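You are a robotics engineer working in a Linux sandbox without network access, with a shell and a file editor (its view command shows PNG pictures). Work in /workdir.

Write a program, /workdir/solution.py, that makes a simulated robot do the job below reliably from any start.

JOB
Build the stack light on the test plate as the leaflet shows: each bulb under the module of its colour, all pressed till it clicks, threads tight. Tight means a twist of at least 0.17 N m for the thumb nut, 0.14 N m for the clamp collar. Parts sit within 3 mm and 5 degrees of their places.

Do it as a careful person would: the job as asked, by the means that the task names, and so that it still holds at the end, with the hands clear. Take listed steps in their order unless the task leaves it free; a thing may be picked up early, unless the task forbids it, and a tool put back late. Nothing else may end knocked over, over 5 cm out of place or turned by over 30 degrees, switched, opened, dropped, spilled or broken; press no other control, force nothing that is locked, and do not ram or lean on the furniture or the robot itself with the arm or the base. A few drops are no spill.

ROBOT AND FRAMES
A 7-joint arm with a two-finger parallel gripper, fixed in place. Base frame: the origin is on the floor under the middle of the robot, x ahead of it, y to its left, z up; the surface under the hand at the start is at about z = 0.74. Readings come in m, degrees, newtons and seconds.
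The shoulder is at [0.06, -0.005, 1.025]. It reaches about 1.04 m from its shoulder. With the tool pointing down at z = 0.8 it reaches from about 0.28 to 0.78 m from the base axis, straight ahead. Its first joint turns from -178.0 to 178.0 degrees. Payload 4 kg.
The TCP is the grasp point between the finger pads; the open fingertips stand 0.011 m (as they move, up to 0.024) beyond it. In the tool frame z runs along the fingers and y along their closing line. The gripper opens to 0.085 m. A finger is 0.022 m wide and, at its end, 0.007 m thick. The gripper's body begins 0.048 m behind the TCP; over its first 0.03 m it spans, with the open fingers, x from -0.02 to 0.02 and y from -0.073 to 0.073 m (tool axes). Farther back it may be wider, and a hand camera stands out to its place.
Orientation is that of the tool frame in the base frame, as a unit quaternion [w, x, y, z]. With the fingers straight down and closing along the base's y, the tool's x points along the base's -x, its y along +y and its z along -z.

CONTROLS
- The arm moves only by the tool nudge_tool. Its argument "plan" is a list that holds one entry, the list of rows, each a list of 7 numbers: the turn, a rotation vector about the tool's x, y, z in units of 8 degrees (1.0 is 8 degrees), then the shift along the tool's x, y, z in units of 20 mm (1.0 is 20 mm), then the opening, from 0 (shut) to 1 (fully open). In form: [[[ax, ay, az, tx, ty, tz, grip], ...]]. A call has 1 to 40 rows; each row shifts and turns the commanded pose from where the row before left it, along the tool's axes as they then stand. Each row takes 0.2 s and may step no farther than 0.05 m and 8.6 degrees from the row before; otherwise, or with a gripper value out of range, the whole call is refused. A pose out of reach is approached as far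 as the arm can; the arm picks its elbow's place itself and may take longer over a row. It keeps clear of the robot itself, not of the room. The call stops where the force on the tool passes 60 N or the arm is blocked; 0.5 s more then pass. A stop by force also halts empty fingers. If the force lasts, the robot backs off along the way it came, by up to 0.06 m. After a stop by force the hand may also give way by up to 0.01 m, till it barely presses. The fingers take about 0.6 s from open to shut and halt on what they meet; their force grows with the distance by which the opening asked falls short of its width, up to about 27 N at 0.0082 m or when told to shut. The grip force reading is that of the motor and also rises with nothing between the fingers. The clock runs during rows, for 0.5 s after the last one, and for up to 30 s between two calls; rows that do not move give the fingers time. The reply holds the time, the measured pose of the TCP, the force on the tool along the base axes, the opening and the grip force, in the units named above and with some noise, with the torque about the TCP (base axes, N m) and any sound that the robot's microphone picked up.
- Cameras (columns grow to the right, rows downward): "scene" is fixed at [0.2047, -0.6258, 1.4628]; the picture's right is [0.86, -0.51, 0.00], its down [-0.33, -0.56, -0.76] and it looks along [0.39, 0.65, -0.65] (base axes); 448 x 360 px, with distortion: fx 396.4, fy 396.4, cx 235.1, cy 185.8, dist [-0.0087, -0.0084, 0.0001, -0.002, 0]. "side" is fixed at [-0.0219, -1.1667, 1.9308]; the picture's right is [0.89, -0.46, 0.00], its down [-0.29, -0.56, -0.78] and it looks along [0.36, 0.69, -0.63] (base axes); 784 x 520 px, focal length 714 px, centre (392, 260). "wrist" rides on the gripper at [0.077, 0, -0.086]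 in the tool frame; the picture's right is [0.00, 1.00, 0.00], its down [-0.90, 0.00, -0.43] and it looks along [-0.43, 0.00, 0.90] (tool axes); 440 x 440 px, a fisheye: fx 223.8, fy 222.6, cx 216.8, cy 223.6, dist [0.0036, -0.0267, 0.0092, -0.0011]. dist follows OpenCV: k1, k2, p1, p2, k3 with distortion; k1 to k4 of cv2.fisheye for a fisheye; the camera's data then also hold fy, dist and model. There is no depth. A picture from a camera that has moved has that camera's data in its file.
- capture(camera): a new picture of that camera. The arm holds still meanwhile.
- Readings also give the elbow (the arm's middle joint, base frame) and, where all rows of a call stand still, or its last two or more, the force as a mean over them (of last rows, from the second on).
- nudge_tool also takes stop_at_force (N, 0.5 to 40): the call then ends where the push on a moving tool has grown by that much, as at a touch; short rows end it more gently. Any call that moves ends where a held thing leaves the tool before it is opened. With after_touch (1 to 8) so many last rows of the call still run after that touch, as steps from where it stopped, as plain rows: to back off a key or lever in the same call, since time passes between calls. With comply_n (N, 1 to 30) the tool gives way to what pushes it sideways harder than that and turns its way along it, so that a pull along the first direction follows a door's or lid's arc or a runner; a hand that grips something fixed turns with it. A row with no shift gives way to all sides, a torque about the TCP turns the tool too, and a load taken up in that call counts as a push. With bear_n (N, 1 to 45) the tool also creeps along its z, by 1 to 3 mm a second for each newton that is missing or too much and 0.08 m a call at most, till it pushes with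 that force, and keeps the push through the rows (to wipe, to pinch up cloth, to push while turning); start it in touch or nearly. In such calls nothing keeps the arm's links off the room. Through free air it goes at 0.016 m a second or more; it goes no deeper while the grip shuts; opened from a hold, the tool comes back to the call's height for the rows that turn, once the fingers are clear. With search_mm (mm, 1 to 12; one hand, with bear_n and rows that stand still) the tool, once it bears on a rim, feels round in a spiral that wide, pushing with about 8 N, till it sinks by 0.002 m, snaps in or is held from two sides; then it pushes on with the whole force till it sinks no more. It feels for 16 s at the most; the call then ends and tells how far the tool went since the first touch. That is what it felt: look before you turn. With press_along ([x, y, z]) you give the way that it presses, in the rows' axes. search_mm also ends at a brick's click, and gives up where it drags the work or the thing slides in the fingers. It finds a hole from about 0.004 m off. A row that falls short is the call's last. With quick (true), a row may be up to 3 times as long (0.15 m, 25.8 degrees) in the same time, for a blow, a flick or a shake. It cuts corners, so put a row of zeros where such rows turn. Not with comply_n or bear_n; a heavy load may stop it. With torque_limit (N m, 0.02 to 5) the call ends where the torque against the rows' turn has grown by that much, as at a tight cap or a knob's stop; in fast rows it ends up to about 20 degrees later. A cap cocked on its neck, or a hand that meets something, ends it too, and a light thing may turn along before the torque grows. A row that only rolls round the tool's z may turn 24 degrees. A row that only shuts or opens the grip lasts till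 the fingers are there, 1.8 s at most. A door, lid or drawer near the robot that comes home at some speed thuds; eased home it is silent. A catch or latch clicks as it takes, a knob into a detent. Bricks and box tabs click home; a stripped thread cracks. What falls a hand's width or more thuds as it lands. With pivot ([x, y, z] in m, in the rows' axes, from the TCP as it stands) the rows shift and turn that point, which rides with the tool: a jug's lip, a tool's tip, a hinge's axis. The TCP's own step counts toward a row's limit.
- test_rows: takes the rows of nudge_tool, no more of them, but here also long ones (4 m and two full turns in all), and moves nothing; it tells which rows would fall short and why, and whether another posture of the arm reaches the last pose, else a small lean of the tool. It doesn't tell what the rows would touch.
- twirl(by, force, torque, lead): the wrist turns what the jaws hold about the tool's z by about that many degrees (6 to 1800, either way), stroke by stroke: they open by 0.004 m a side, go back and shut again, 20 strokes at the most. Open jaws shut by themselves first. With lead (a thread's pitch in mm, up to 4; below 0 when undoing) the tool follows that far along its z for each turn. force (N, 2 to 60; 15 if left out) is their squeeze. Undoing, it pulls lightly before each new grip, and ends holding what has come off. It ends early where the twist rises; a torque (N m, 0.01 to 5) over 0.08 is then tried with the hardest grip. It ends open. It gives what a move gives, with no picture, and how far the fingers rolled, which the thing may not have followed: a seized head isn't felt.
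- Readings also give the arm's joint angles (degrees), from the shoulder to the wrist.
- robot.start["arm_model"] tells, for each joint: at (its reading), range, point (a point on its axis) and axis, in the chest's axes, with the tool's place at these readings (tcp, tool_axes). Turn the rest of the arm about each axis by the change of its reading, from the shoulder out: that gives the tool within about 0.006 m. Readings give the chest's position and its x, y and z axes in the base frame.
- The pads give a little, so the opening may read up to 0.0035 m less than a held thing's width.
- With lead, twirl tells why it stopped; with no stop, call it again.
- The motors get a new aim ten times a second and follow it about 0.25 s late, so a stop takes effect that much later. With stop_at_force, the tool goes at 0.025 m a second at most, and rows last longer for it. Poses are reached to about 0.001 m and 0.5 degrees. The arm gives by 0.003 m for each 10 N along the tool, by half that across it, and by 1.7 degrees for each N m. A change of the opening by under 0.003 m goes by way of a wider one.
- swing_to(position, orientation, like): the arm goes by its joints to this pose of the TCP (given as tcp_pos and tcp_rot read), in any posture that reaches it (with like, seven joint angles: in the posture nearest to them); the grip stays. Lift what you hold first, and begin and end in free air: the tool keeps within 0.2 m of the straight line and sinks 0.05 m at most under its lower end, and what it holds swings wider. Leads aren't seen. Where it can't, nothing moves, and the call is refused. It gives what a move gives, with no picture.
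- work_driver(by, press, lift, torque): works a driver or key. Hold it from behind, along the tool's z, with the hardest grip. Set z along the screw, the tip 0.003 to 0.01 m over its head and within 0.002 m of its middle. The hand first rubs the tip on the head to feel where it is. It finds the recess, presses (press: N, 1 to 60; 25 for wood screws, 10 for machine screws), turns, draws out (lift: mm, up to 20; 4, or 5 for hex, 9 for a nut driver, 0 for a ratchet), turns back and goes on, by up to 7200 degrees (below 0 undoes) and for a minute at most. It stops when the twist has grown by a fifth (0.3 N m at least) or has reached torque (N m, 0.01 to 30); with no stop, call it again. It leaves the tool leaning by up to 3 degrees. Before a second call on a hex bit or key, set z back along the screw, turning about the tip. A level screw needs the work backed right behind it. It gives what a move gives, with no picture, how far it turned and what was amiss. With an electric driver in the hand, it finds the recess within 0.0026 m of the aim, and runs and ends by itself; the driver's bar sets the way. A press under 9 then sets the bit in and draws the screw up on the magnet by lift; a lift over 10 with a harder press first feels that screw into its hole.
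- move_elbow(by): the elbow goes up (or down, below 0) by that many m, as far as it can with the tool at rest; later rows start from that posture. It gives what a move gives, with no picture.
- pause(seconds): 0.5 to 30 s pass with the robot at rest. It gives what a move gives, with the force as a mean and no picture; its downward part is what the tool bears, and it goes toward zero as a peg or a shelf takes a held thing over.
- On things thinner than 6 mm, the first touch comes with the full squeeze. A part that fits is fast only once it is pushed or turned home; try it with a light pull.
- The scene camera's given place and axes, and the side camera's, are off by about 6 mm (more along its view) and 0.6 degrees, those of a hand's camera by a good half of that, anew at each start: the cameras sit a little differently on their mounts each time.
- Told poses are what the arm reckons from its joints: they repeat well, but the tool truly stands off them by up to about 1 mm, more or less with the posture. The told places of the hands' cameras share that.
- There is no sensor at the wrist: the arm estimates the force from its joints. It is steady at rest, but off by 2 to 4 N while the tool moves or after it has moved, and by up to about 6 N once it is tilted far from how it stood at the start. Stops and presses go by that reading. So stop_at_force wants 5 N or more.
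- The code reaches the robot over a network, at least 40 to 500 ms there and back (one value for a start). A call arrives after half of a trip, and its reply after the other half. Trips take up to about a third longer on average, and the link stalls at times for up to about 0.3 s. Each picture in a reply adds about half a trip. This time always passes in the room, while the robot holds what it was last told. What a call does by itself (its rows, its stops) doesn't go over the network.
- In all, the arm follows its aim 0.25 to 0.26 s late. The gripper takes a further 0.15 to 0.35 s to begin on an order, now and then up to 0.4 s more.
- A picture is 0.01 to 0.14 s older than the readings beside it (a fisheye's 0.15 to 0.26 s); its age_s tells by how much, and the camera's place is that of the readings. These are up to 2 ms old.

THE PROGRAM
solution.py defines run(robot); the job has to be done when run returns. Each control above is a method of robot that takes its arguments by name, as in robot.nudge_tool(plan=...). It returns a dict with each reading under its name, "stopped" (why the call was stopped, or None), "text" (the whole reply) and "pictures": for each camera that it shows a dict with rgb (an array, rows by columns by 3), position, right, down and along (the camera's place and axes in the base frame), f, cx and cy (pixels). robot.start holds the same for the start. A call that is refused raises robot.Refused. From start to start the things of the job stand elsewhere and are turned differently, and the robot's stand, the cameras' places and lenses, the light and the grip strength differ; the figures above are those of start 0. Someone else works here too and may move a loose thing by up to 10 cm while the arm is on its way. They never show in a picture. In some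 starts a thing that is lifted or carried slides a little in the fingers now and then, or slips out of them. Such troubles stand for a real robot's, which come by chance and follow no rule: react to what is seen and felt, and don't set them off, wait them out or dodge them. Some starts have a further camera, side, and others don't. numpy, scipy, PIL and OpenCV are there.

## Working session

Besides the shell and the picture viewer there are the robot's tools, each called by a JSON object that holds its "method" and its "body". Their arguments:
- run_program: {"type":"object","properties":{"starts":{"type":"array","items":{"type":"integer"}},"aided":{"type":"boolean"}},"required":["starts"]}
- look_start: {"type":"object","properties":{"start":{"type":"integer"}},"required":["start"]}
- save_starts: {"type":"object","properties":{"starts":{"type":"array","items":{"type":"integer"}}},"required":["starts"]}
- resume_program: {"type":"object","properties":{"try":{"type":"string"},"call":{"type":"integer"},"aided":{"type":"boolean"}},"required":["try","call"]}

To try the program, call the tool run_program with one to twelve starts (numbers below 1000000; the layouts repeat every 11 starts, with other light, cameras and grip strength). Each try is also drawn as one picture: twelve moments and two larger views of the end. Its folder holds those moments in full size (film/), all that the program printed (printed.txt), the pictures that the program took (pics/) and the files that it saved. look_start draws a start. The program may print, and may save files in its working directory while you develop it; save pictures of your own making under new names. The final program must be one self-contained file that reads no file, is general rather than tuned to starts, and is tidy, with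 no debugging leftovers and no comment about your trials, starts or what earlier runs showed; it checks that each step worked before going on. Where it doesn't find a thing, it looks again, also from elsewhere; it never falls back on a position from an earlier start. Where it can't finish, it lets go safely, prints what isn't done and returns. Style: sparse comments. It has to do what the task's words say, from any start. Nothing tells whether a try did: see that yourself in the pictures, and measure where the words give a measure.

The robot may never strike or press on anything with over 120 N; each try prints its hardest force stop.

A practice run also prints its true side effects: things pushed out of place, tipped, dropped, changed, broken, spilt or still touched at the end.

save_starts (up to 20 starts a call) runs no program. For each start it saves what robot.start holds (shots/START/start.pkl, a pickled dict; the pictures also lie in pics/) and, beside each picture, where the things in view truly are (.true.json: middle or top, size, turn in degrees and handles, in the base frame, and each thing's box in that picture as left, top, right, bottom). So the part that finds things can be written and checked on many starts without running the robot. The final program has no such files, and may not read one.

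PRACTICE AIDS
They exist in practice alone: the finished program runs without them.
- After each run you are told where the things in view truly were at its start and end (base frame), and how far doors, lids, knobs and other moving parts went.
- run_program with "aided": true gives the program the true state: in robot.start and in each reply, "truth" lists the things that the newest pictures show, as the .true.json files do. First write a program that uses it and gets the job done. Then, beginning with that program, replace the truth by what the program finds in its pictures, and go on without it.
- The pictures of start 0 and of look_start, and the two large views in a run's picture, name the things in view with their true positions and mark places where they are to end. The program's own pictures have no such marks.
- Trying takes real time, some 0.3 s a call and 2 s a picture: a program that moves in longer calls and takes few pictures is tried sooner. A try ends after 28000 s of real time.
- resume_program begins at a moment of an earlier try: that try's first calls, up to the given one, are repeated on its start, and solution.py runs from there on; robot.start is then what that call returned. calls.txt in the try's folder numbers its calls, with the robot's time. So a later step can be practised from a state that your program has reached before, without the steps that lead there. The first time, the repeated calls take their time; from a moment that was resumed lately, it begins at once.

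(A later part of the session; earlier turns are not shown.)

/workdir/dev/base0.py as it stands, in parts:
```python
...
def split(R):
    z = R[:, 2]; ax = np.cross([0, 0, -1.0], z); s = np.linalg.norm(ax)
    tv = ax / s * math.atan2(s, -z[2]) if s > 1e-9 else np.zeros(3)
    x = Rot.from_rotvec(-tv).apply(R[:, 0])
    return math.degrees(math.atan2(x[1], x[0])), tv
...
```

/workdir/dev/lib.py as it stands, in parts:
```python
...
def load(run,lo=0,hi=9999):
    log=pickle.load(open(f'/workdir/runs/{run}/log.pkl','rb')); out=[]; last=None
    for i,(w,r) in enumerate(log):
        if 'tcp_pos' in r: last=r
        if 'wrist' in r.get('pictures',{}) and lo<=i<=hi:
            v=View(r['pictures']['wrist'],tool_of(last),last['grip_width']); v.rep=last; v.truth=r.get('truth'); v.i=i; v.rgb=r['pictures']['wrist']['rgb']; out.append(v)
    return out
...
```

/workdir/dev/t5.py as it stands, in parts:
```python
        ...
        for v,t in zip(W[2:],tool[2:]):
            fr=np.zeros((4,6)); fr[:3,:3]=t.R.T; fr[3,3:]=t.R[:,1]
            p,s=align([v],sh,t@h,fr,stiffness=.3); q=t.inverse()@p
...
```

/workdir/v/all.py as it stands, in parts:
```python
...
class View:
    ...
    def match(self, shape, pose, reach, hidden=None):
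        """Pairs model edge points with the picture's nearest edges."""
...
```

```bash
cd /workdir; cat > dev/t8.py <<'E'
import pickle,re,numpy as np
np.set_printoptions(suppress=True,precision=2,linewidth=200)
for run in ['007_start0','007_start6','007_start8','007_start9']:
    log=pickle.load(open(f'runs/{run}/log.pkl','rb')); E=[]; prev=None
    for i,(w,r) in enumerate(log):
        if i<27 or 'tcp_pos' not in r: continue
        p=np.array(r['tcp_pos'])
        m=re.match(r'go \[(.*?)\]',w)
        t=np.array(m[1].split(),float) if m else prev
        if t is not None and prev is not None: E.append((*(p-t)*1000,bool(r['stopped']),*(t-prev)*1000))
        prev=p
    E=np.array(E); ok=E[:,3]==0
    e=np.where(ok[:,None],E[:,:3],0)
    print(run,'sd',e.std(0),'lag1',[round(np.corrcoef(e[1:,k],e[:-1,k])[0,1],2) for k in range(3)],'cumsum sd',e.cumsum(0).std(0),'corr dir',[round(np.corrcoef(e[:,k],np.sign(E[:,4+k].round()))[0,1],2) for k in range(3)])
    if run.endswith('0'): print(np.c_[E[:26],e.cumsum(0)[:26]])
E
python3 dev/t8.py
sed -e "s/fr=np.zeros((4,6)); fr\[:3,:3\]=t.R.T; fr\[3,3:\]=t.R\[:,1\]/fr=np.zeros((2,6)); fr[:2,:3]=t.R.T[:2]/" dev/t5.py > dev/t5b.py; python3 dev/t5b.py | grep -v look-down
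```

```text
007_start0 sd [0.46 0.55 0.52] lag1 [np.float64(-0.14), np.float64(-0.35), np.float64(-0.24)] cumsum sd [0.97 0.88 0.69] corr dir [np.float64(-0.06), np.float64(0.33), np.float64(-0.11)]
[[  -0.1    0.2   -0.2    0.   -62.4  170.4   -0.2   -0.1    0.2   -0.2]
 [  -0.3   -0.3    0.     0.     0.1   -0.2  -54.8   -0.4   -0.1   -0.2]
 [   0.2   -0.2    0.4    0.     0.3    0.3  -40.    -0.2   -0.3    0.2]
 [   0.2    0.1    0.4    0.     0.     0.     0.     0.    -0.2    0.6]
 [   0.     0.1    0.1    0.    -0.4    0.1  114.2    0.    -0.1    0.7]
 [  -0.8   -0.4   -0.5    0.    37.  -155.1   59.9   -0.8   -0.5    0.2]
 [   0.6    0.9   -0.2    0.   -36.2  155.4  -59.5   -0.2    0.4    0. ]
 [   0.3   -0.8   -0.6    0.    -0.6   -0.9 -102.8    0.1   -0.4   -0.6]
 [   0.4   -0.4    3.8    1.    -0.3    0.8  -14.4    0.1   -0.4   -0.6]
 [  -0.9    0.4    0.     0.     0.     0.     0.    -0.8   -0.    -0.6]
 [   0.3   -0.1    0.1    0.     0.     0.    94.2   -0.5   -0.1   -0.5]
 [  -0.7   -0.6   -0.1    0.    77.2 -504.9   -0.1   -1.2   -0.7   -0.6]
 [   1.    -0.1   -0.3    0.     0.7    0.6  -19.4   -0.2   -0.8   -0.9]
 [   0.2    0.     0.3    0.    -1.     0.1  -41.7    0.    -0.8   -0.6]
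 [   0.     0.     0.2    0.     0.     0.     0.     0.    -0.8   -0.4]
 [   0.     0.3   -0.1    0.    -0.2    0.    81.     0.    -0.5   -0.5]
 [   1.2    0.7    0.9    0.   -40.   349.7   60.1    1.2    0.2    0.4]
 [  -0.9   -0.9   -0.8    0.    38.8 -350.7  -60.9    0.3   -0.7   -0.4]
 [  -0.1    0.8    0.3    0.     0.9    0.9  -68.7    0.2    0.1   -0.1]
 [   0.4    0.8    3.5    1.     0.1   -0.8  -15.3    0.2    0.1   -0.1]
 [   0.    -0.1    0.     0.     0.     0.     0.     0.2    0.    -0.1]
 [  -0.7   -0.5   -0.2    0.     0.     0.    61.    -0.5   -0.5   -0.3]
 [  -0.5   -1.6    0.4    0.   -90.7  216.8    0.2   -1.    -2.1    0.1]
 [   0.1    0.5   -0.3    0.     0.5    1.6  -63.8   -0.9   -1.6   -0.2]
 [   0.7    0.2    0.1    0.    -0.1   -0.5  -26.7   -0.2   -1.4   -0.1]
 [  -0.1   -0.2    0.2    0.     0.     0.     0.    -0.3   -1.6    0.1]]
007_start6 sd [0.44 0.49 0.49] lag1 [np.float64(-0.28), np.float64(-0.28), np.float64(-0.33)] cumsum sd [1.56 1.45 0.56] corr dir [np.float64(0.31), np.float64(0.39), np.float64(-0.02)]
007_start8 sd [0.43 0.52 0.67] lag1 [np.float64(-0.24), np.float64(-0.4), np.float64(-0.11)] cumsum sd [1.28 0.83 1.32] corr dir [np.float64(0.04), np.float64(0.45), np.float64(-0.14)]
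007_start9 sd [0.6  0.51 0.72] lag1 [np.float64(-0.27), np.float64(-0.38), np.float64(-0.24)] cumsum sd [2.04 0.59 1.06] corr dir [np.float64(0.33), np.float64(0.28), np.float64(-0.12)]
   shut: mean [0.09 0.09 0.   0.  ] sd [0.3  0.87 0.   0.  ]  later-shut: mean [-0.08 -0.05  0.   -0.  ] sd [0.07 0.1  0.   0.  ] max [0.26 0.29 0.   0.  ]
   shut: mean [ 0.19 -0.02  0.    0.  ] sd [0.35 0.43 0.   0.  ]  later-shut: mean [-0.12 -0.16 -0.   -0.  ] sd [0.38 0.22 0.   0.  ] max [0.81 0.64 0.   0.  ]
   shut: mean [0.08 0.27 0.   0.  ] sd [0.14 0.55 0.   0.  ]  later-shut: mean [-0.05 -0.02 -0.   -0.  ] sd [0.13 0.16 0.   0.  ] max [0.27 0.34 0.   0.  ]
   shut: mean [-0.01 -0.48  0.   -0.  ] sd [0.28 0.78 0.   0.  ]  later-shut: mean [ 0.06 -0.08 -0.    0.  ] sd [0.05 0.06 0.   0.  ] max [0.18 0.19 0.   0.  ]
   shut: mean [ 0.13 -0.03  0.    0.  ] sd [0.07 0.72 0.   0.  ]  later-shut: mean [ 0.   -0.08  0.    0.  ] sd [0.03 0.06 0.   0.  ] max [0.08 0.19 0.   0.  ]
   shut: mean [ 0.1  0.2 -0.   0. ] sd [0.05 0.3  0.   0.  ]  later-shut: mean [-0.13 -0.01  0.   -0.  ] sd [0.11 0.1  0.   0.  ] max [0.35 0.29 0.   0.  ]
   shut: mean [-0.32  0.28  0.   -0.  ] sd [0.28 0.75 0.   0.  ]  later-shut: mean [-0.06 -0.   -0.    0.  ] sd [0.12 0.08 0.   0.  ] max [0.38 0.16 0.   0.  ]
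   shut: mean [ 0.14  0.47  0.   -0.  ] sd [0.29 0.6  0.   0.  ]  later-shut: mean [-0.08 -0.05 -0.    0.  ] sd [0.06 0.04 0.   0.  ] max [0.17 0.12 0.   0.  ]
   shut: mean [-0.17 -0.21  0.    0.  ] sd [0.25 0.44 0.   0.  ]  later-shut: mean [-0.03 -0.09 -0.   -0.  ] sd [0.08 0.1  0.   0.  ] max [0.16 0.31 0.   0.  ]
```

```bash
cd /workdir; python3 - <<'E'
import pickle
for run in ('004_start0','005_start0'):
  log=pickle.load(open(f'runs/{run}/log.pkl','rb'))
  for i,(w,r) in enumerate(log):
    if 'twirl' in w or r.get('heard') or 'stop_at' in w or 'bear' in w:
        print(i,w[:90],'|',r['tcp_pos'],r['force'][2],r['moment'],r['grip_width'],{k:v for k,v in r.items() if k in('stopped','heard','fingers rolled','strokes')}, r['joint angles'][6])
print(log[-1][1].keys())
log=pickle.load(open(f'runs/004_start0/log.pkl','rb'))
print([r['text'] for w,r in log if 'twirl' in w][-1])
E
```

```text
20 go [0.5575 0.0714 0.78  ] {'stop_at_force': 6} | [0.5574, 0.0712, 0.7836] -1.7 [0.01, -0.21, 0.26] 0.0281 {'stopped': "stopped in row 7: the force on the tool changed by as much as was asked; the commanded pose now lies on the row's line, as far along as the tool got"} -2.8
22 still 5 g=0 {'bear_n': 8, 'search_mm': 4} | [0.5587, 0.0716, 0.7811] 6.8 [0.07, -0.01, 0.34] 0.0281 {'stopped': None} -3.3
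47 go [0.5575 0.0164 0.7802] {'stop_at_force': 6} | [0.5575, 0.0161, 0.7882] 0.3 [0.2, -0.23, -0.05] 0.0237 {'stopped': "stopped in row 5: the force on the tool changed by as much as was asked; the commanded pose now lies on the row's line, as far along as the tool got"} 75.3
49 still 5 g=0 {'bear_n': 8, 'search_mm': 3} | [0.5578, 0.0177, 0.7843] 5.6 [0.38, -0.2, -0.16] 0.0233 {'stopped': None} 71.6
51 twirl {'by': 1800, 'lead': 1.0, 'torque': 0.25} | [0.5571, 0.0167, 0.7802] -1.1 [0.15, -0.21, 0.11] 0.0352 {'stopped': None, 'fingers rolled': 1010.0, 'strokes': 6} -165.7
53 twirl {'by': 1800, 'lead': 1.0, 'torque': 0.25} | [0.5579, 0.0161, 0.7785] -1.1 [0.2, -0.22, -0.03] 0.0352 {'stopped': None, 'fingers rolled': 900.0, 'strokes': 6} -165.2
55 twirl {'by': 1800, 'lead': 1.0, 'torque': 0.25} | [0.558, 0.0164, 0.7777] -0.7 [0.12, -0.12, 0.04] 0.0352 {'stopped': None, 'fingers rolled': 535.0, 'strokes': 9} -24.4
57 twirl {'by': 1800, 'lead': 1.0, 'torque': 0.25} | [0.5573, 0.0161, 0.7786] -1.2 [0.06, -0.23, -0.06] 0.0352 {'stopped': 'the twist at the wrist rose to the torque asked for', 'fingers rolled': 240.0, 'strokes': 7} 62.6
82 go [0.5575 0.1264 0.7802] {'stop_at_force': 6} | [0.5572, 0.1262, 0.7876] -0.4 [0.25, -0.13, 0.06] 0.0233 {'stopped': "stopped in row 5: the force on the tool changed by as much as was asked; the commanded pose now lies on the row's line, as far along as the tool got"} 56.6
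84 still 5 g=0 {'bear_n': 8, 'search_mm': 3} | [0.557, 0.1264, 0.7868] -0.8 [0.16, -0.19, 0.18] 0.0233 {'stopped': 'stopped in row 5: it sank and bears again, or is held from two sides; the commanded pose is now the measured one'} 56.2
86 twirl {'by': 1800, 'lead': 1.0, 'torque': 0.25} | [0.5569, 0.1245, 0.7843] -0.5 [0.12, -0.21, 0.04] 0.0355 {'stopped': None, 'fingers rolled': 1000.0, 'strokes': 6} -167.5
88 twirl {'by': 1800, 'lead': 1.0, 'torque': 0.25} | [0.5576, 0.1247, 0.7817] -1.2 [0.16, -0.39, 0.03] 0.0355 {'stopped': None, 'fingers rolled': 900.0, 'strokes': 6} -168.1
90 twirl {'by': 1800, 'lead': 1.0, 'torque': 0.25} | [0.5575, 0.1256, 0.782] -0.8 [0.16, -0.22, 0.12] 0.0355 {'stopped': 'the twist at the wrist rose to the torque asked for', 'fingers rolled': 298.0, 'strokes': 5} -78.4
18 go [0.5575 0.0708 0.8105] {'stop_at_force': 6} | [0.5569, 0.0715, 0.8187] -1.0 [0.1, -0.21, 0.14] 0.0181 {'stopped': "stopped in row 15: the force on the tool changed by as much as was asked; the commanded pose now lies on the row's line, as far along as the tool got", 'heard': 'snap'} -5.4
20 still 4 g=0 {'bear_n': 8} | [0.557, 0.0714, 0.8187] 8.3 [0.09, -0.16, 0.18] 0.0181 {'stopped': None} -5.3
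21 still 4 g=0 {'bear_n': 15} | [0.5571, 0.0714, 0.8183] 15.0 [0.04, -0.09, 0.16] 0.0181 {'stopped': None} -5.3
22 still 4 g=0 {'bear_n': 25} | [0.5591, 0.0714, 0.8097] 16.0 [0.19, -0.06, 0.16] 0.0181 {'stopped': None} -5.1
43 go [0.5575 0.0708 0.7889] {'stop_at_force': 6} | [0.5582, 0.0709, 0.8288] 0.3 [0.22, -0.04, -0.05] 0.0366 {'stopped': "stopped in row 14: the force on the tool changed by as much as was asked; the commanded pose now lies on the row's line, as far along as the tool got"} -6.1
45 twirl {'by': 1800, 'lead': 1.5, 'torque': 0.2} | [0.5581, 0.0714, 0.828] -1.6 [0.44, -0.15, 0.17] 0.0555 {'stopped': None, 'fingers rolled': 920.0, 'strokes': 6} -172.8
47 twirl {'by': 1800, 'lead': 1.5, 'torque': 0.2} | [0.5574, 0.0716, 0.8271] -1.0 [0.17, -0.04, -0.01] 0.0562 {'stopped': None, 'fingers rolled': 710.0, 'strokes': 5} -164.7
49 twirl {'by': 1800, 'lead': 1.5, 'torque': 0.2} | [0.5584, 0.0717, 0.8244] -0.2 [0.27, -0.07, 0.03] 0.0178 {'stopped': 'the grip shut on nothing', 'fingers rolled': 360.0, 'strokes': 3} -16.3
51 twirl {'by': 1800, 'lead': 1.5, 'torque': 0.2} | [0.5579, 0.0715, 0.8243] -1.6 [0.12, -0.27, -0.08] 0.0266 {'stopped': None, 'fingers rolled': 440.0, 'strokes': 7} -81.0
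73 go [0.5575 0.0708 0.843 ] {'stop_at_force': 6} | [0.5585, 0.0714, 0.849] -2.5 [0.12, -0.29, 0.15] 0.0496 {'stopped': "stopped in row 10: the force on the tool changed by as much as was asked; the commanded pose now lies on the row's line, as far along as the tool got", 'heard': 'snap'} -5.0
75 still 4 g=0 {'bear_n': 8} | [0.5586, 0.0714, 0.849] 8.1 [0.14, -0.13, 0.2] 0.0496 {'stopped': None} -4.9
76 still 4 g=0 {'bear_n': 14} | [0.5587, 0.0714, 0.8489] 13.3 [0.13, -0.1, 0.21] 0.0496 {'stopped': None} -5.0
77 still 4 g=0 {'bear_n': 20} | [0.5589, 0.0714, 0.8486] 18.7 [0.2, -0.21, 0.24] 0.0496 {'stopped': None} -5.2
78 still 4 g=0 {'bear_n': 26} | [0.5586, 0.0715, 0.8485] 25.6 [0.21, -0.2, 0.21] 0.0496 {'stopped': None} -5.2
79 still 4 g=0 {'bear_n': 32} | [0.5588, 0.0715, 0.848] 31.9 [0.12, -0.16, 0.24] 0.0496 {'stopped': None} -5.3
80 still 4 g=0 {'bear_n': 40} | [0.5592, 0.0713, 0.8472] 39.7 [0.17, -0.06, 0.19] 0.0496 {'stopped': None} -5.2
101 go [0.5575 0.0708 0.8806] {'stop_at_force': 6} | [0.5579, 0.0712, 0.887] -1.2 [0.14, -0.26, -0.13] 0.0148 {'stopped': "stopped in row 8: the force on the tool changed by as much as was asked; the commanded pose now lies on the row's line, as far along as the tool got", 'heard': 'snap'} -5.5
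103 still 4 g=0 {'bear_n': 6} | [0.5581, 0.0712, 0.887] 5.9 [0.18, -0.19, -0.17] 0.0148 {'stopped': None} -5.4
104 still 4 g=0 {'bear_n': 10} | [0.5583, 0.0713, 0.887] 8.6 [0.21, -0.22, -0.18] 0.0148 {'stopped': None} -5.4
105 still 4 g=0 {'bear_n': 14} | [0.5584, 0.0714, 0.887] 13.9 [0.13, -0.13, -0.16] 0.0148 {'stopped': None} -5.4
106 still 4 g=0 {'bear_n': 20} | [0.5591, 0.0714, 0.8838] 17.3 [0.12, -0.1, -0.1] 0.0148 {'stopped': None} -5.5
107 still 4 g=0 {'bear_n': 26} | [0.5598, 0.0715, 0.8827] 26.5 [0.11, -0.03, -0.17] 0.0148 {'stopped': None} -5.5
129 go [0.5575 0.0708 0.878 ] {'stop_at_force': 6} | [0.5578, 0.072, 0.8855] -3.2 [0.15, -0.24, -0.01] 0.0496 {'stopped': "stopped in row 15: the force on the tool changed by as much as was asked; the commanded pose now lies on the row's line, as far along as the tool got", 'heard': 'snap'} -5.8
131 still 4 g=0 {'bear_n': 8} | [0.5581, 0.0718, 0.8854] 8.7 [0.04, -0.18, 0.01] 0.0496 {'stopped': None} -5.8
132 still 4 g=0 {'bear_n': 14} | [0.5582, 0.0717, 0.8853] 13.8 [0.0, -0.15, 0.0] 0.0496 {'stopped': None} -5.9
133 still 4 g=0 {'bear_n': 20} | [0.559, 0.0714, 0.8818] 15.8 [-0.06, -0.15, -0.04] 0.0492 {'stopped': None} -6.3
134 still 4 g=0 {'bear_n': 26} | [0.5598, 0.0715, 0.8701] 14.3 [-0.01, -0.17, -0.09] 0.0492 {'stopped': None} -6.2
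135 still 4 g=0 {'bear_n': 32} | [0.5601, 0.0715, 0.8696] 31.5 [-0.1, -0.04, -0.05] 0.0492 {'stopped': None} -6.2
136 still 4 g=0 {'bear_n': 40} | [0.5605, 0.0716, 0.8689] 39.6 [-0.08, 0.07, -0.03] 0.0492 {'stopped': None} -6.2
138 still 1 g=0.7764705882352941 {} | [0.5603, 0.0711, 0.8707] -0.8 [-0.04, -0.15, -0.02] 0.0662 {'stopped': None, 'heard': 'pop'} -6.1
dict_keys(['stopped', 'text', 'taken', 'truth', 'pictures'])
time_s: 593.6
tcp_pos: [0.5575, 0.1256, 0.782]
tcp_rot: [0.004, 0.754, -0.657, 0.008]
force: [-0.7, -0.2, -0.8]
mean force: [-0.7, -0.04, -0.99]
moment: [0.16, -0.22, 0.12]
grip_width: 0.0355
gripper_force: 0.1
joint angles: [28.9, 46.6, 23.4, 92.6, -22.3, 45.4, -78.4]
elbow: [0.332, 0.143, 1.312]
chest position: [-0.0001, -0.0001, 1.0248]
chest axes: [[1.0, 0.0, 0.0], [0.0, 1.0, 0.0], [0.0, 0.0, 1.0]]
fingers rolled: 298.0
strokes: 5
stopped: the twist at the wrist rose to the torque asked for
```

```bash
cd /workdir && ls -la . src dev v | head -120 && cat src/a_shapes.py
```

```text
.:
total 44
drwxr-xr-x  9 agent agent 4096 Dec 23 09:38 .
drwxr-xr-x 22 root  root  4096 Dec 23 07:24 ..
drwxr-xr-x  2 agent agent 4096 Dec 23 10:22 dev
drwxr-xr-x  2 agent agent 4096 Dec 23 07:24 pics
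drwxr-xr-x 18 agent agent 4096 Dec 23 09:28 runs
drwxr-xr-x 13 agent agent 4096 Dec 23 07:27 shots
-rw-r--r--  1 agent agent 8102 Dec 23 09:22 solution.py
drwxr-xr-x  2 agent agent 4096 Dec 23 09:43 src
drwxr-xr-x  3 agent agent 4096 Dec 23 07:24 start0
drwxr-xr-x  2 agent agent 4096 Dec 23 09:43 v

dev:
total 128
drwxr-xr-x 2 agent agent 4096 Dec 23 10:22 .
drwxr-xr-x 9 agent agent 4096 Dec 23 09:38 ..
-rw-r--r-- 1 agent agent 2119 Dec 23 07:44 P.pkl
-rw-r--r-- 1 agent agent 3718 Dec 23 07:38 base0.py
-rw-r--r-- 1 agent agent 1879 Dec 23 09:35 col.py
-rw-r--r-- 1 agent agent 1270 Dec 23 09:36 crops.py
-rw-r--r-- 1 agent agent  746 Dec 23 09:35 data.py
-rw-r--r-- 1 agent agent  804 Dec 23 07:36 e1.py
-rw-r--r-- 1 agent agent 1442 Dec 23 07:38 e2.py
-rw-r--r-- 1 agent agent 2368 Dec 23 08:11 e3.py
-rw-r--r-- 1 agent agent 1750 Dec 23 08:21 e4.py
-rw-r--r-- 1 agent agent 4384 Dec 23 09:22 e5.py
-rw-r--r-- 1 agent agent 1327 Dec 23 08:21 eh.py
-rw-r--r-- 1 agent agent  580 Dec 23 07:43 g1.py
-rw-r--r-- 1 agent agent 5356 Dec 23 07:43 g2.py
-rw-r--r-- 1 agent agent  969 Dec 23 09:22 hand.py
-rw-r--r-- 1 agent agent 2349 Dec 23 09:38 lib.py
-rw-r--r-- 1 agent agent  970 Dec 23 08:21 mont.py
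-rw-r--r-- 1 agent agent  856 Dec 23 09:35 ortho.py
-rwxr-xr-x 1 agent agent  308 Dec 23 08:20 show.sh
-rw-r--r-- 1 agent agent  607 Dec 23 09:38 t1.py
-rw-r--r-- 1 agent agent  727 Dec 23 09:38 t2.py
-rw-r--r-- 1 agent agent 2177 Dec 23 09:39 t3.py
-rw-r--r-- 1 agent agent  927 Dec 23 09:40 t4.py
-rw-r--r-- 1 agent agent 1954 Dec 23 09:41 t5.py
-rw-r--r-- 1 agent agent 1939 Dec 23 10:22 t5b.py
-rw-r--r-- 1 agent agent  929 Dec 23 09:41 t6.py
-rw-r--r-- 1 agent agent 1418 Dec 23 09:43 t7.py
-rw-r--r-- 1 agent agent  910 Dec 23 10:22 t8.py
-rw-r--r-- 1 agent agent 2715 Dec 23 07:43 vis0.py

src:
total 48
drwxr-xr-x 2 agent agent  4096 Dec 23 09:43 .
drwxr-xr-x 9 agent agent  4096 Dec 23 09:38 ..
-rw-r--r-- 1 agent agent 12244 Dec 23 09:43 a_shapes.py
-rw-r--r-- 1 agent agent 10209 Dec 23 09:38 b_view.py
-rw-r--r-- 1 agent agent 10929 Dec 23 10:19 c_world.py
-rw-r--r-- 1 agent agent    29 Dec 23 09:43 z_dbg.py

v:
total 12364
drwxr-xr-x 2 agent agent    4096 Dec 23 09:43 .
drwxr-xr-x 9 agent agent    4096 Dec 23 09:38 ..
-rw-r--r-- 1 agent agent  567863 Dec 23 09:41 a.png
-rw-r--r-- 1 agent agent   33411 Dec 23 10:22 all.py
-rw-r--r-- 1 agent agent 1576260 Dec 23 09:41 b.png
-rw-r--r-- 1 agent agent    3006 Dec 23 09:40 cal_006_start1.pkl
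-rw-r--r-- 1 agent agent    3182 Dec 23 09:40 cal_006_start2.pkl
-rw-r--r-- 1 agent agent    3182 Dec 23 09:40 cal_006_start3.pkl
-rw-r--r-- 1 agent agent    3182 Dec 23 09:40 cal_006_start4.pkl
-rw-r--r-- 1 agent agent    3182 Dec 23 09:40 cal_007_start0.pkl
-rw-r--r-- 1 agent agent    3182 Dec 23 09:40 cal_007_start10.pkl
-rw-r--r-- 1 agent agent    3006 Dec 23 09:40 cal_007_start12.pkl
-rw-r--r-- 1 agent agent    3182 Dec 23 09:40 cal_007_start5.pkl
-rw-r--r-- 1 agent agent    3182 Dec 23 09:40 cal_007_start6.pkl
-rw-r--r-- 1 agent agent    3182 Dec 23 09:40 cal_007_start7.pkl
-rw-r--r-- 1 agent agent    3182 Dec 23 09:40 cal_007_start8.pkl
-rw-r--r-- 1 agent agent    3182 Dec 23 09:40 cal_007_start9.pkl
-rw-r--r-- 1 agent agent    2918 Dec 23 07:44 gm.png
-rw-r--r-- 1 agent agent 3640732 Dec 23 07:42 m0.png
-rw-r--r-- 1 agent agent 3488106 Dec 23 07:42 m1.png
-rw-r--r-- 1 agent agent 3275060 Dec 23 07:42 m2.png
-rw-r--r-- 1 agent agent    3186 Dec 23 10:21 o0.txt
-rw-r--r-- 1 agent agent    3584 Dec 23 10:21 o1.txt
"""Builds the stack light on the test plate, guided by the wrist camera."""
import math
from collections import namedtuple

import cv2
import numpy as np
from scipy.optimize import least_squares
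from scipy.spatial.transform import Rotation

MM = 0.001
TABLE = 0.74
UP = np.array([0.0, 0.0, 1.0])
COLOURS = ('blue', 'green', 'amber', 'red')


# ---------------------------------------------------------------- geometry

def unit(v):
    return v / (np.linalg.norm(v, axis=-1, keepdims=True) + 1e-12)


def wrap(degrees):
    return (degrees + 180) % 360 - 180


def spin(axis, degrees):
    return Rotation.from_rotvec(np.radians(degrees) * np.asarray(axis, float)).as_matrix()


def rot_y(degrees):
    return spin([0, 1, 0], degrees)


def rot_z(degrees):
    return spin(UP, degrees)


def heading(v):
    return math.degrees(math.atan2(v[1], v[0]))


def angle(a, b):
    return math.degrees(math.acos(np.clip(a @ b, -1, 1)))


def grid(*axes):
    return np.stack(np.meshgrid(*axes, indexing='ij'), -1).reshape(-1, len(axes))


def ring(angles):
    return np.stack([np.cos(angles), np.sin(angles), 0 * angles], -1)


def flat_disc(radius, step):
    ticks = np.arange(-int(radius / step), int(radius / step) + 1) * step
    points = grid(ticks, ticks, [0.0])
    return points[np.linalg.norm(points, axis=1) <= radius]


class Pose(namedtuple('Pose', 'p R')):
    def __call__(self, points):
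        return np.asarray(points) @ self.R.T + self.p

    def __matmul__(self, other):
        return Pose(self(other.p), self.R @ other.R)

    def local(self, points):
        return (np.asarray(points) - self.p) @ self.R

    def inverse(self):
        return Pose(-self.p @ self.R, self.R.T)

    def shifted(self, by):
        return Pose(self.p + by, self.R)

    def raised(self, by):
        return self.shifted(UP * by)

    @property
    def axis(self):
        return self.R[:, 2]


def standing(xy, height=0.0, yaw=0.0):
    return Pose(np.array([xy[0], xy[1], TABLE + height]), rot_z(yaw))


# ---------------------------------------------------------------- shapes

# How well each kind of surface agrees with each label that a pixel can get.
UNSEEN, BARE, SHADE, DARK, MID, LIGHT, BLUE, GREEN, AMBER, RED = range(10)
AGREEMENT = {
    'black': [0, -1.5, -0.5, 1.0, 0.8, -0.2, -0.7, -0.7, -0.7, -0.7],
    'grey': [0, -1.5, -0.3, 0.2, 1.0, 1.0, -0.7, -0.7, -0.7, -0.7],
    'dull': [0, -1.0, 0.5, 0.8, 0.6, 0.0, -0.7, -0.7, -0.7, -0.7],
    'pale': [0, -0.2, 0.5, -0.3, 0.6, 1.0, -0.7, -0.7, -0.7, -0.7],
    'metal': [0, -0.6, 0.5, 0.3, 1.0, 1.0, -0.7, -0.7, -0.7, -0.7],
    'mirror': [0, -0.1, 0.2, 0.0, 0.2, 0.2, -0.7, -0.7, -0.7, -0.7],
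    'hole': [0, -0.5, 0.6, 1.5, 0.4, -0.2, -0.7, -0.7, -0.7, -0.7],
    'blue': [0, -1.5, -0.8, -0.5, -0.4, -0.2, 2.0, -1.0, -1.0, -1.0],
    'green': [0, -1.5, -0.8, -0.5, -0.4, -0.2, -1.0, 2.0, -1.0, -1.0],
    'amber': [0, -1.2, -0.6, -0.5, -0.4, -0.2, -1.0, -1.0, 2.0, -1.0],
    'red': [0, -1.5, -0.8, -0.5, -0.4, -0.2, -1.0, -1.0, -1.0, 2.0],
}
FACES = list(AGREEMENT)
AGREE = np.array(list(AGREEMENT.values()), np.float32)


class Round:
    """A solid of revolution about z. The profile runs (r, z, surface up to there) in mm,
    from the middle of the underside outwards, up and back in."""

    def __init__(self, profile, at=(0, 0), soft=()):
        self.at = np.array([*at, 0]) * MM
        self.corners = np.array([row[:2] for row in profile], float) * MM
        self.faces = [FACES.index(row[2]) for row in profile[1:]]
        self.rims = [c for i, c in enumerate(self.corners) if c[0] > 0 and i not in soft]
        self.radius, self.top = self.corners.max(0)
        self.bottom = self.corners[:, 1].min()
        self.walls = [(a, b) for a, b in zip(self.corners, self.corners[1:]) if b[1] > a[1]]

    def inside(self, points, skin):
        q = points - self.at
        r, z = np.hypot(q[..., 0], q[..., 1]), q[..., 2]
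        reach = np.interp(z, [c[1] for w in self.walls for c in w], [c[0] for w in self.walls for c in w])
        return (r < reach - skin) & (z > self.bottom + skin) & (z < self.top - skin)

    def distance(self, points):
        q = points - self.at
        out = np.hypot(q[..., 0], q[..., 1]) - self.radius
        off = np.maximum(q[..., 2] - self.top, self.bottom - q[..., 2])
        return np.hypot(np.maximum(out, 0), np.maximum(off, 0)) + np.minimum(np.maximum(out, off), 0)

    def surface(self, step):
        for a, b, face in zip(self.corners, self.corners[1:], self.faces):
            length = np.linalg.norm(b - a)
            slope = (b - a) / length
            bands = math.ceil(length / step)
            for i in range(bands):
                r, z = a + (b - a) * (i + 0.5) / bands
                n = max(4, round(2 * math.pi * r / step))
                out = ring((np.arange(n) + i / 2) * 2 * math.pi / n)
                yield (self.at + out * r + UP * z, out * slope[1] - UP * slope[0],
                       np.full(n, 2 * math.pi * r * length / bands / n), np.full(n, face))

    def lines(self, eye):
        eye = eye - self.at
        toward, away = math.atan2(eye[1], eye[0]), math.hypot(eye[0], eye[1]) + 1e-9
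        for r, z in self.rims:
            turn = toward + np.linspace(0, 2 * math.pi, 2 * round(6 + r / MM), endpoint=False)
            yield self.at + ring(turn) * r + UP * z, ring(turn + math.pi / 2)
        for a, b in self.walls:
            cosine = (a[0] + (b[0] - a[0]) / (b[1] - a[1]) * (eye[2] - a[1])) / away
            if abs(cosine) < 0.9 and b[1] - a[1] > 5 * MM:
                along = a + (b - a) * np.linspace(0.15, 0.85, round((b[1] - a[1]) / (3 * MM)))[:, None]
                for out in ring(toward + math.acos(cosine) * np.array([1, -1])):
                    way = unit(out * (b[0] - a[0]) + UP * (b[1] - a[1]))
                    yield self.at + along[:, :1] * out + along[:, 1:] * UP, np.tile(way, (len(along), 1))

    def hull(self):
        out = ring(np.linspace(0, 2 * math.pi, 20, endpoint=False))
        return np.vstack([self.at + out * r + UP * z for r, z in self.corners if r > 0])


class Block:
    """A box standing on z = 0; sizes in mm."""

    def __init__(self, length, width, height, face):
        self.half = np.array([length, width, height]) * MM / 2
        self.middle = UP * self.half[2]
        self.face = FACES.index(face)
        self.radius, self.top = math.hypot(*self.half[:2]), height * MM

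    def inside(self, points, skin):
        return (np.abs(points - self.middle) < self.half - skin).all(-1)

    def distance(self, points):
        out = np.abs(points - self.middle) - self.half
        return np.linalg.norm(np.maximum(out, 0), axis=-1) + np.minimum(out.max(-1), 0)

    def surface(self, step):
        counts = np.ceil(2 * self.half / step).astype(int)
        ticks = [((np.arange(n) + 0.5) / n * 2 - 1) * h for n, h in zip(counts, self.half)]
        for k in range(3):
            for side in (-1, 1):
                points = grid(*[[side * self.half[k]] if j == k else ticks[j] for j in range(3)])
                area = 4 * self.half.prod() / self.half[k] / len(points)
                yield (points + self.middle, np.tile(np.eye(3)[k] * side, (len(points), 1)),
                       np.full(len(points), area), np.full(len(points), self.face))

    def lines(self, eye):
        for k in range(2):
            ticks = np.linspace(-0.92, 0.92, round(self.half[k] / (3 * MM))) * self.half[k]
            sides = [-self.half[1 - k], self.half[1 - k]]
            points = grid(*([ticks, sides] if k == 0 else [sides, ticks]), [0, self.top])
            yield points, np.tile(np.eye(3)[k], (len(points), 1))

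    def hull(self):
        return grid(*[[-h, h] for h in self.half]) + self.middle


class Shape:
    """Solids, and marks that are only seen; the origin is the middle of the underside."""

    def __init__(self, *solids, marks=()):
        self.solids, self.marks = solids, tuple(marks)
        self.radius = max(s.radius for s in solids)
        self.height = max(s.top for s in solids)
        self.round = all(isinstance(s, Round) for s in solids)
        step = np.clip(self.radius / 4, 3 * MM, 8 * MM)
        patches = [patch for s in solids for patch in s.surface(step)]
        self.points, self.normals, self.areas, self.faces = map(np.concatenate, zip(*patches))

    def distance(self, points):
        return np.min([s.distance(points) for s in self.solids], 0)

    def visible(self, points, eye):
        steps = np.geomspace(0.8 * MM, max(self.height, 2 * self.radius), 24)[:, None, None]
        probes = points + unit(eye - points) * steps
        return ~np.any([s.inside(probes, 0.15 * MM).any(0) for s in self.solids], 0)

    def edges(self, eye):
        points, ways = map(np.vstack, zip(*[line for s in self.solids + self.marks for line in s.lines(eye)]))
        seen = self.visible(points, eye)
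        return points[seen], ways[seen]


def spot(radius, height, at):
    return Round([(0, height, 'hole'), (radius, height, 'hole')], at)


def can(*sides):
    return Shape(Round([(0, 0, 'hole'), (21.5, 0, 'hole'), (25, 0, 'black'), *sides, (25, 35, 'black'),
                        (21, 35, 'black'), (21, 41.7, 'black'), (5.6, 41.7, 'black'), (0, 41.7, 'hole')]))


def bulb(colour):
    return Shape(Round([(0, 0, 'metal'), (4.7, 0, 'metal'), (4.7, 9, 'mirror'), (7.4, 9, 'pale'), (7.4, 14, 'pale'),
                        (7.4, 28, colour), (5.8, 30, colour), (0, 30, colour)]))


STUD = 54 * MM
PLATE = Shape(Block(169.5, 89.5, 8, 'metal'),
              *[Round([(0, 8, 'metal'), (2.5, 8, 'metal'), (2.5, 20.5, 'metal'), (0, 20.5, 'metal')], (x, 0))
                for x in (-54, 54)])
RACK = Shape(Block(245, 37, 13, 'pale'))
LEAFLET = Shape(Block(424, 10, 300, 'pale'))
LEAFLET_LEAN = 30
SHAPES = {
    'foot': Shape(Block(136, 48, 6, 'black'),
                  Round([(0, 6, 'black'), (14, 6, 'black'), (14, 31.5, 'black'), (9.3, 31.5, 'black'), (0, 31.5, 'hole')]),
                  marks=[spot(3.6, 6, (x, 0)) for x in (-54, 54)]),
    'nut': Shape(Round([(0, 0, 'hole'), (3, 0, 'hole'), (7, 0, 'metal'), (7, 4, 'mirror'), (11.7, 4, 'metal'),
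                        (11.7, 14, 'mirror'), (2.8, 14, 'metal'), (0, 14, 'hole')])),
    'pole': Shape(Round([(0, 0, 'hole'), (9, 0, 'metal'), (9, 60, 'pale'), (7, 60, 'metal'), (7, 73, 'black'),
                         (0, 73, 'black')])),
    'collar': Shape(Round([(0, 0, 'hole'), (14.5, 0, 'hole'), (18.7, 0, 'grey'), (18.7, 15, 'dull'), (9.3, 15, 'grey'),
                           (0, 15, 'hole')])),
    'housing': can((25, 15, 'black'), (25, 21, 'pale')),
    'buzzer': Shape(Round([(0, 0, 'hole'), (21.5, 0, 'hole'), (25, 0, 'pale'), (25, 26.7, 'pale'), (21, 26.7, 'pale'),
                           (21, 31.5, 'black'), (0, 31.5, 'black')])),
    'cap': Shape(Round([(0, 0, 'hole'), (21.5, 0, 'hole'), (25, 0, 'grey'), (25, 12.5, 'dull'), (19, 15, 'grey'),
                        (10, 17, 'grey'), (0, 18, 'grey')], soft=(4, 5))),
    **{f'{c} bulb': bulb(c) for c in COLOURS},
    **{f'{c} module': can((25, 31, c)) for c in COLOURS},
}


def fingertip(width):
    """How far the fingertips stand beyond the TCP at an opening."""
    return math.sqrt(0.05715 ** 2 - (width / 2 - 0.0049) ** 2) - 0.0325


def finger_hulls(width):
    """Convex pieces of both fingers and their links, as corner points in the tool frame."""
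    gap, tip = width / 2, fingertip(width)
    pieces = [
        (0.011, [(gap, tip), (gap + 0.007, tip), (gap + 0.008, tip - 0.038), (gap, tip - 0.038)]),
        (0.012, [(gap + 0.007, tip - 0.008), (gap + 0.016, tip - 0.036), (gap + 0.007, tip - 0.04)]),
        (0.014, [(gap + 0.003, tip - 0.04), (gap + 0.018, tip - 0.035), (gap + 0.032, tip - 0.047),
                 (gap + 0.034, tip - 0.06), (gap / 2 + 0.052, -0.075), (gap / 2 + 0.046, -0.1), (0.03, -0.1)]),
        (0.02, [(gap + 0.002, tip - 0.04), (gap + 0.013, tip - 0.04), (gap + 0.014, tip - 0.048), (0.02, -0.083),
                (0.006, -0.078)]),
    ]
    return [np.array([(x, side * y, z) for x in (-half, half) for y, z in outline])
            for side in (-1, 1) for half, outline in pieces]


PALM = np.vstack([grid([-0.02, 0.02], [-0.03, 0.03], [-0.048]), grid([-0.038, 0.038], [-0.04, 0.04], [-0.085])])
```

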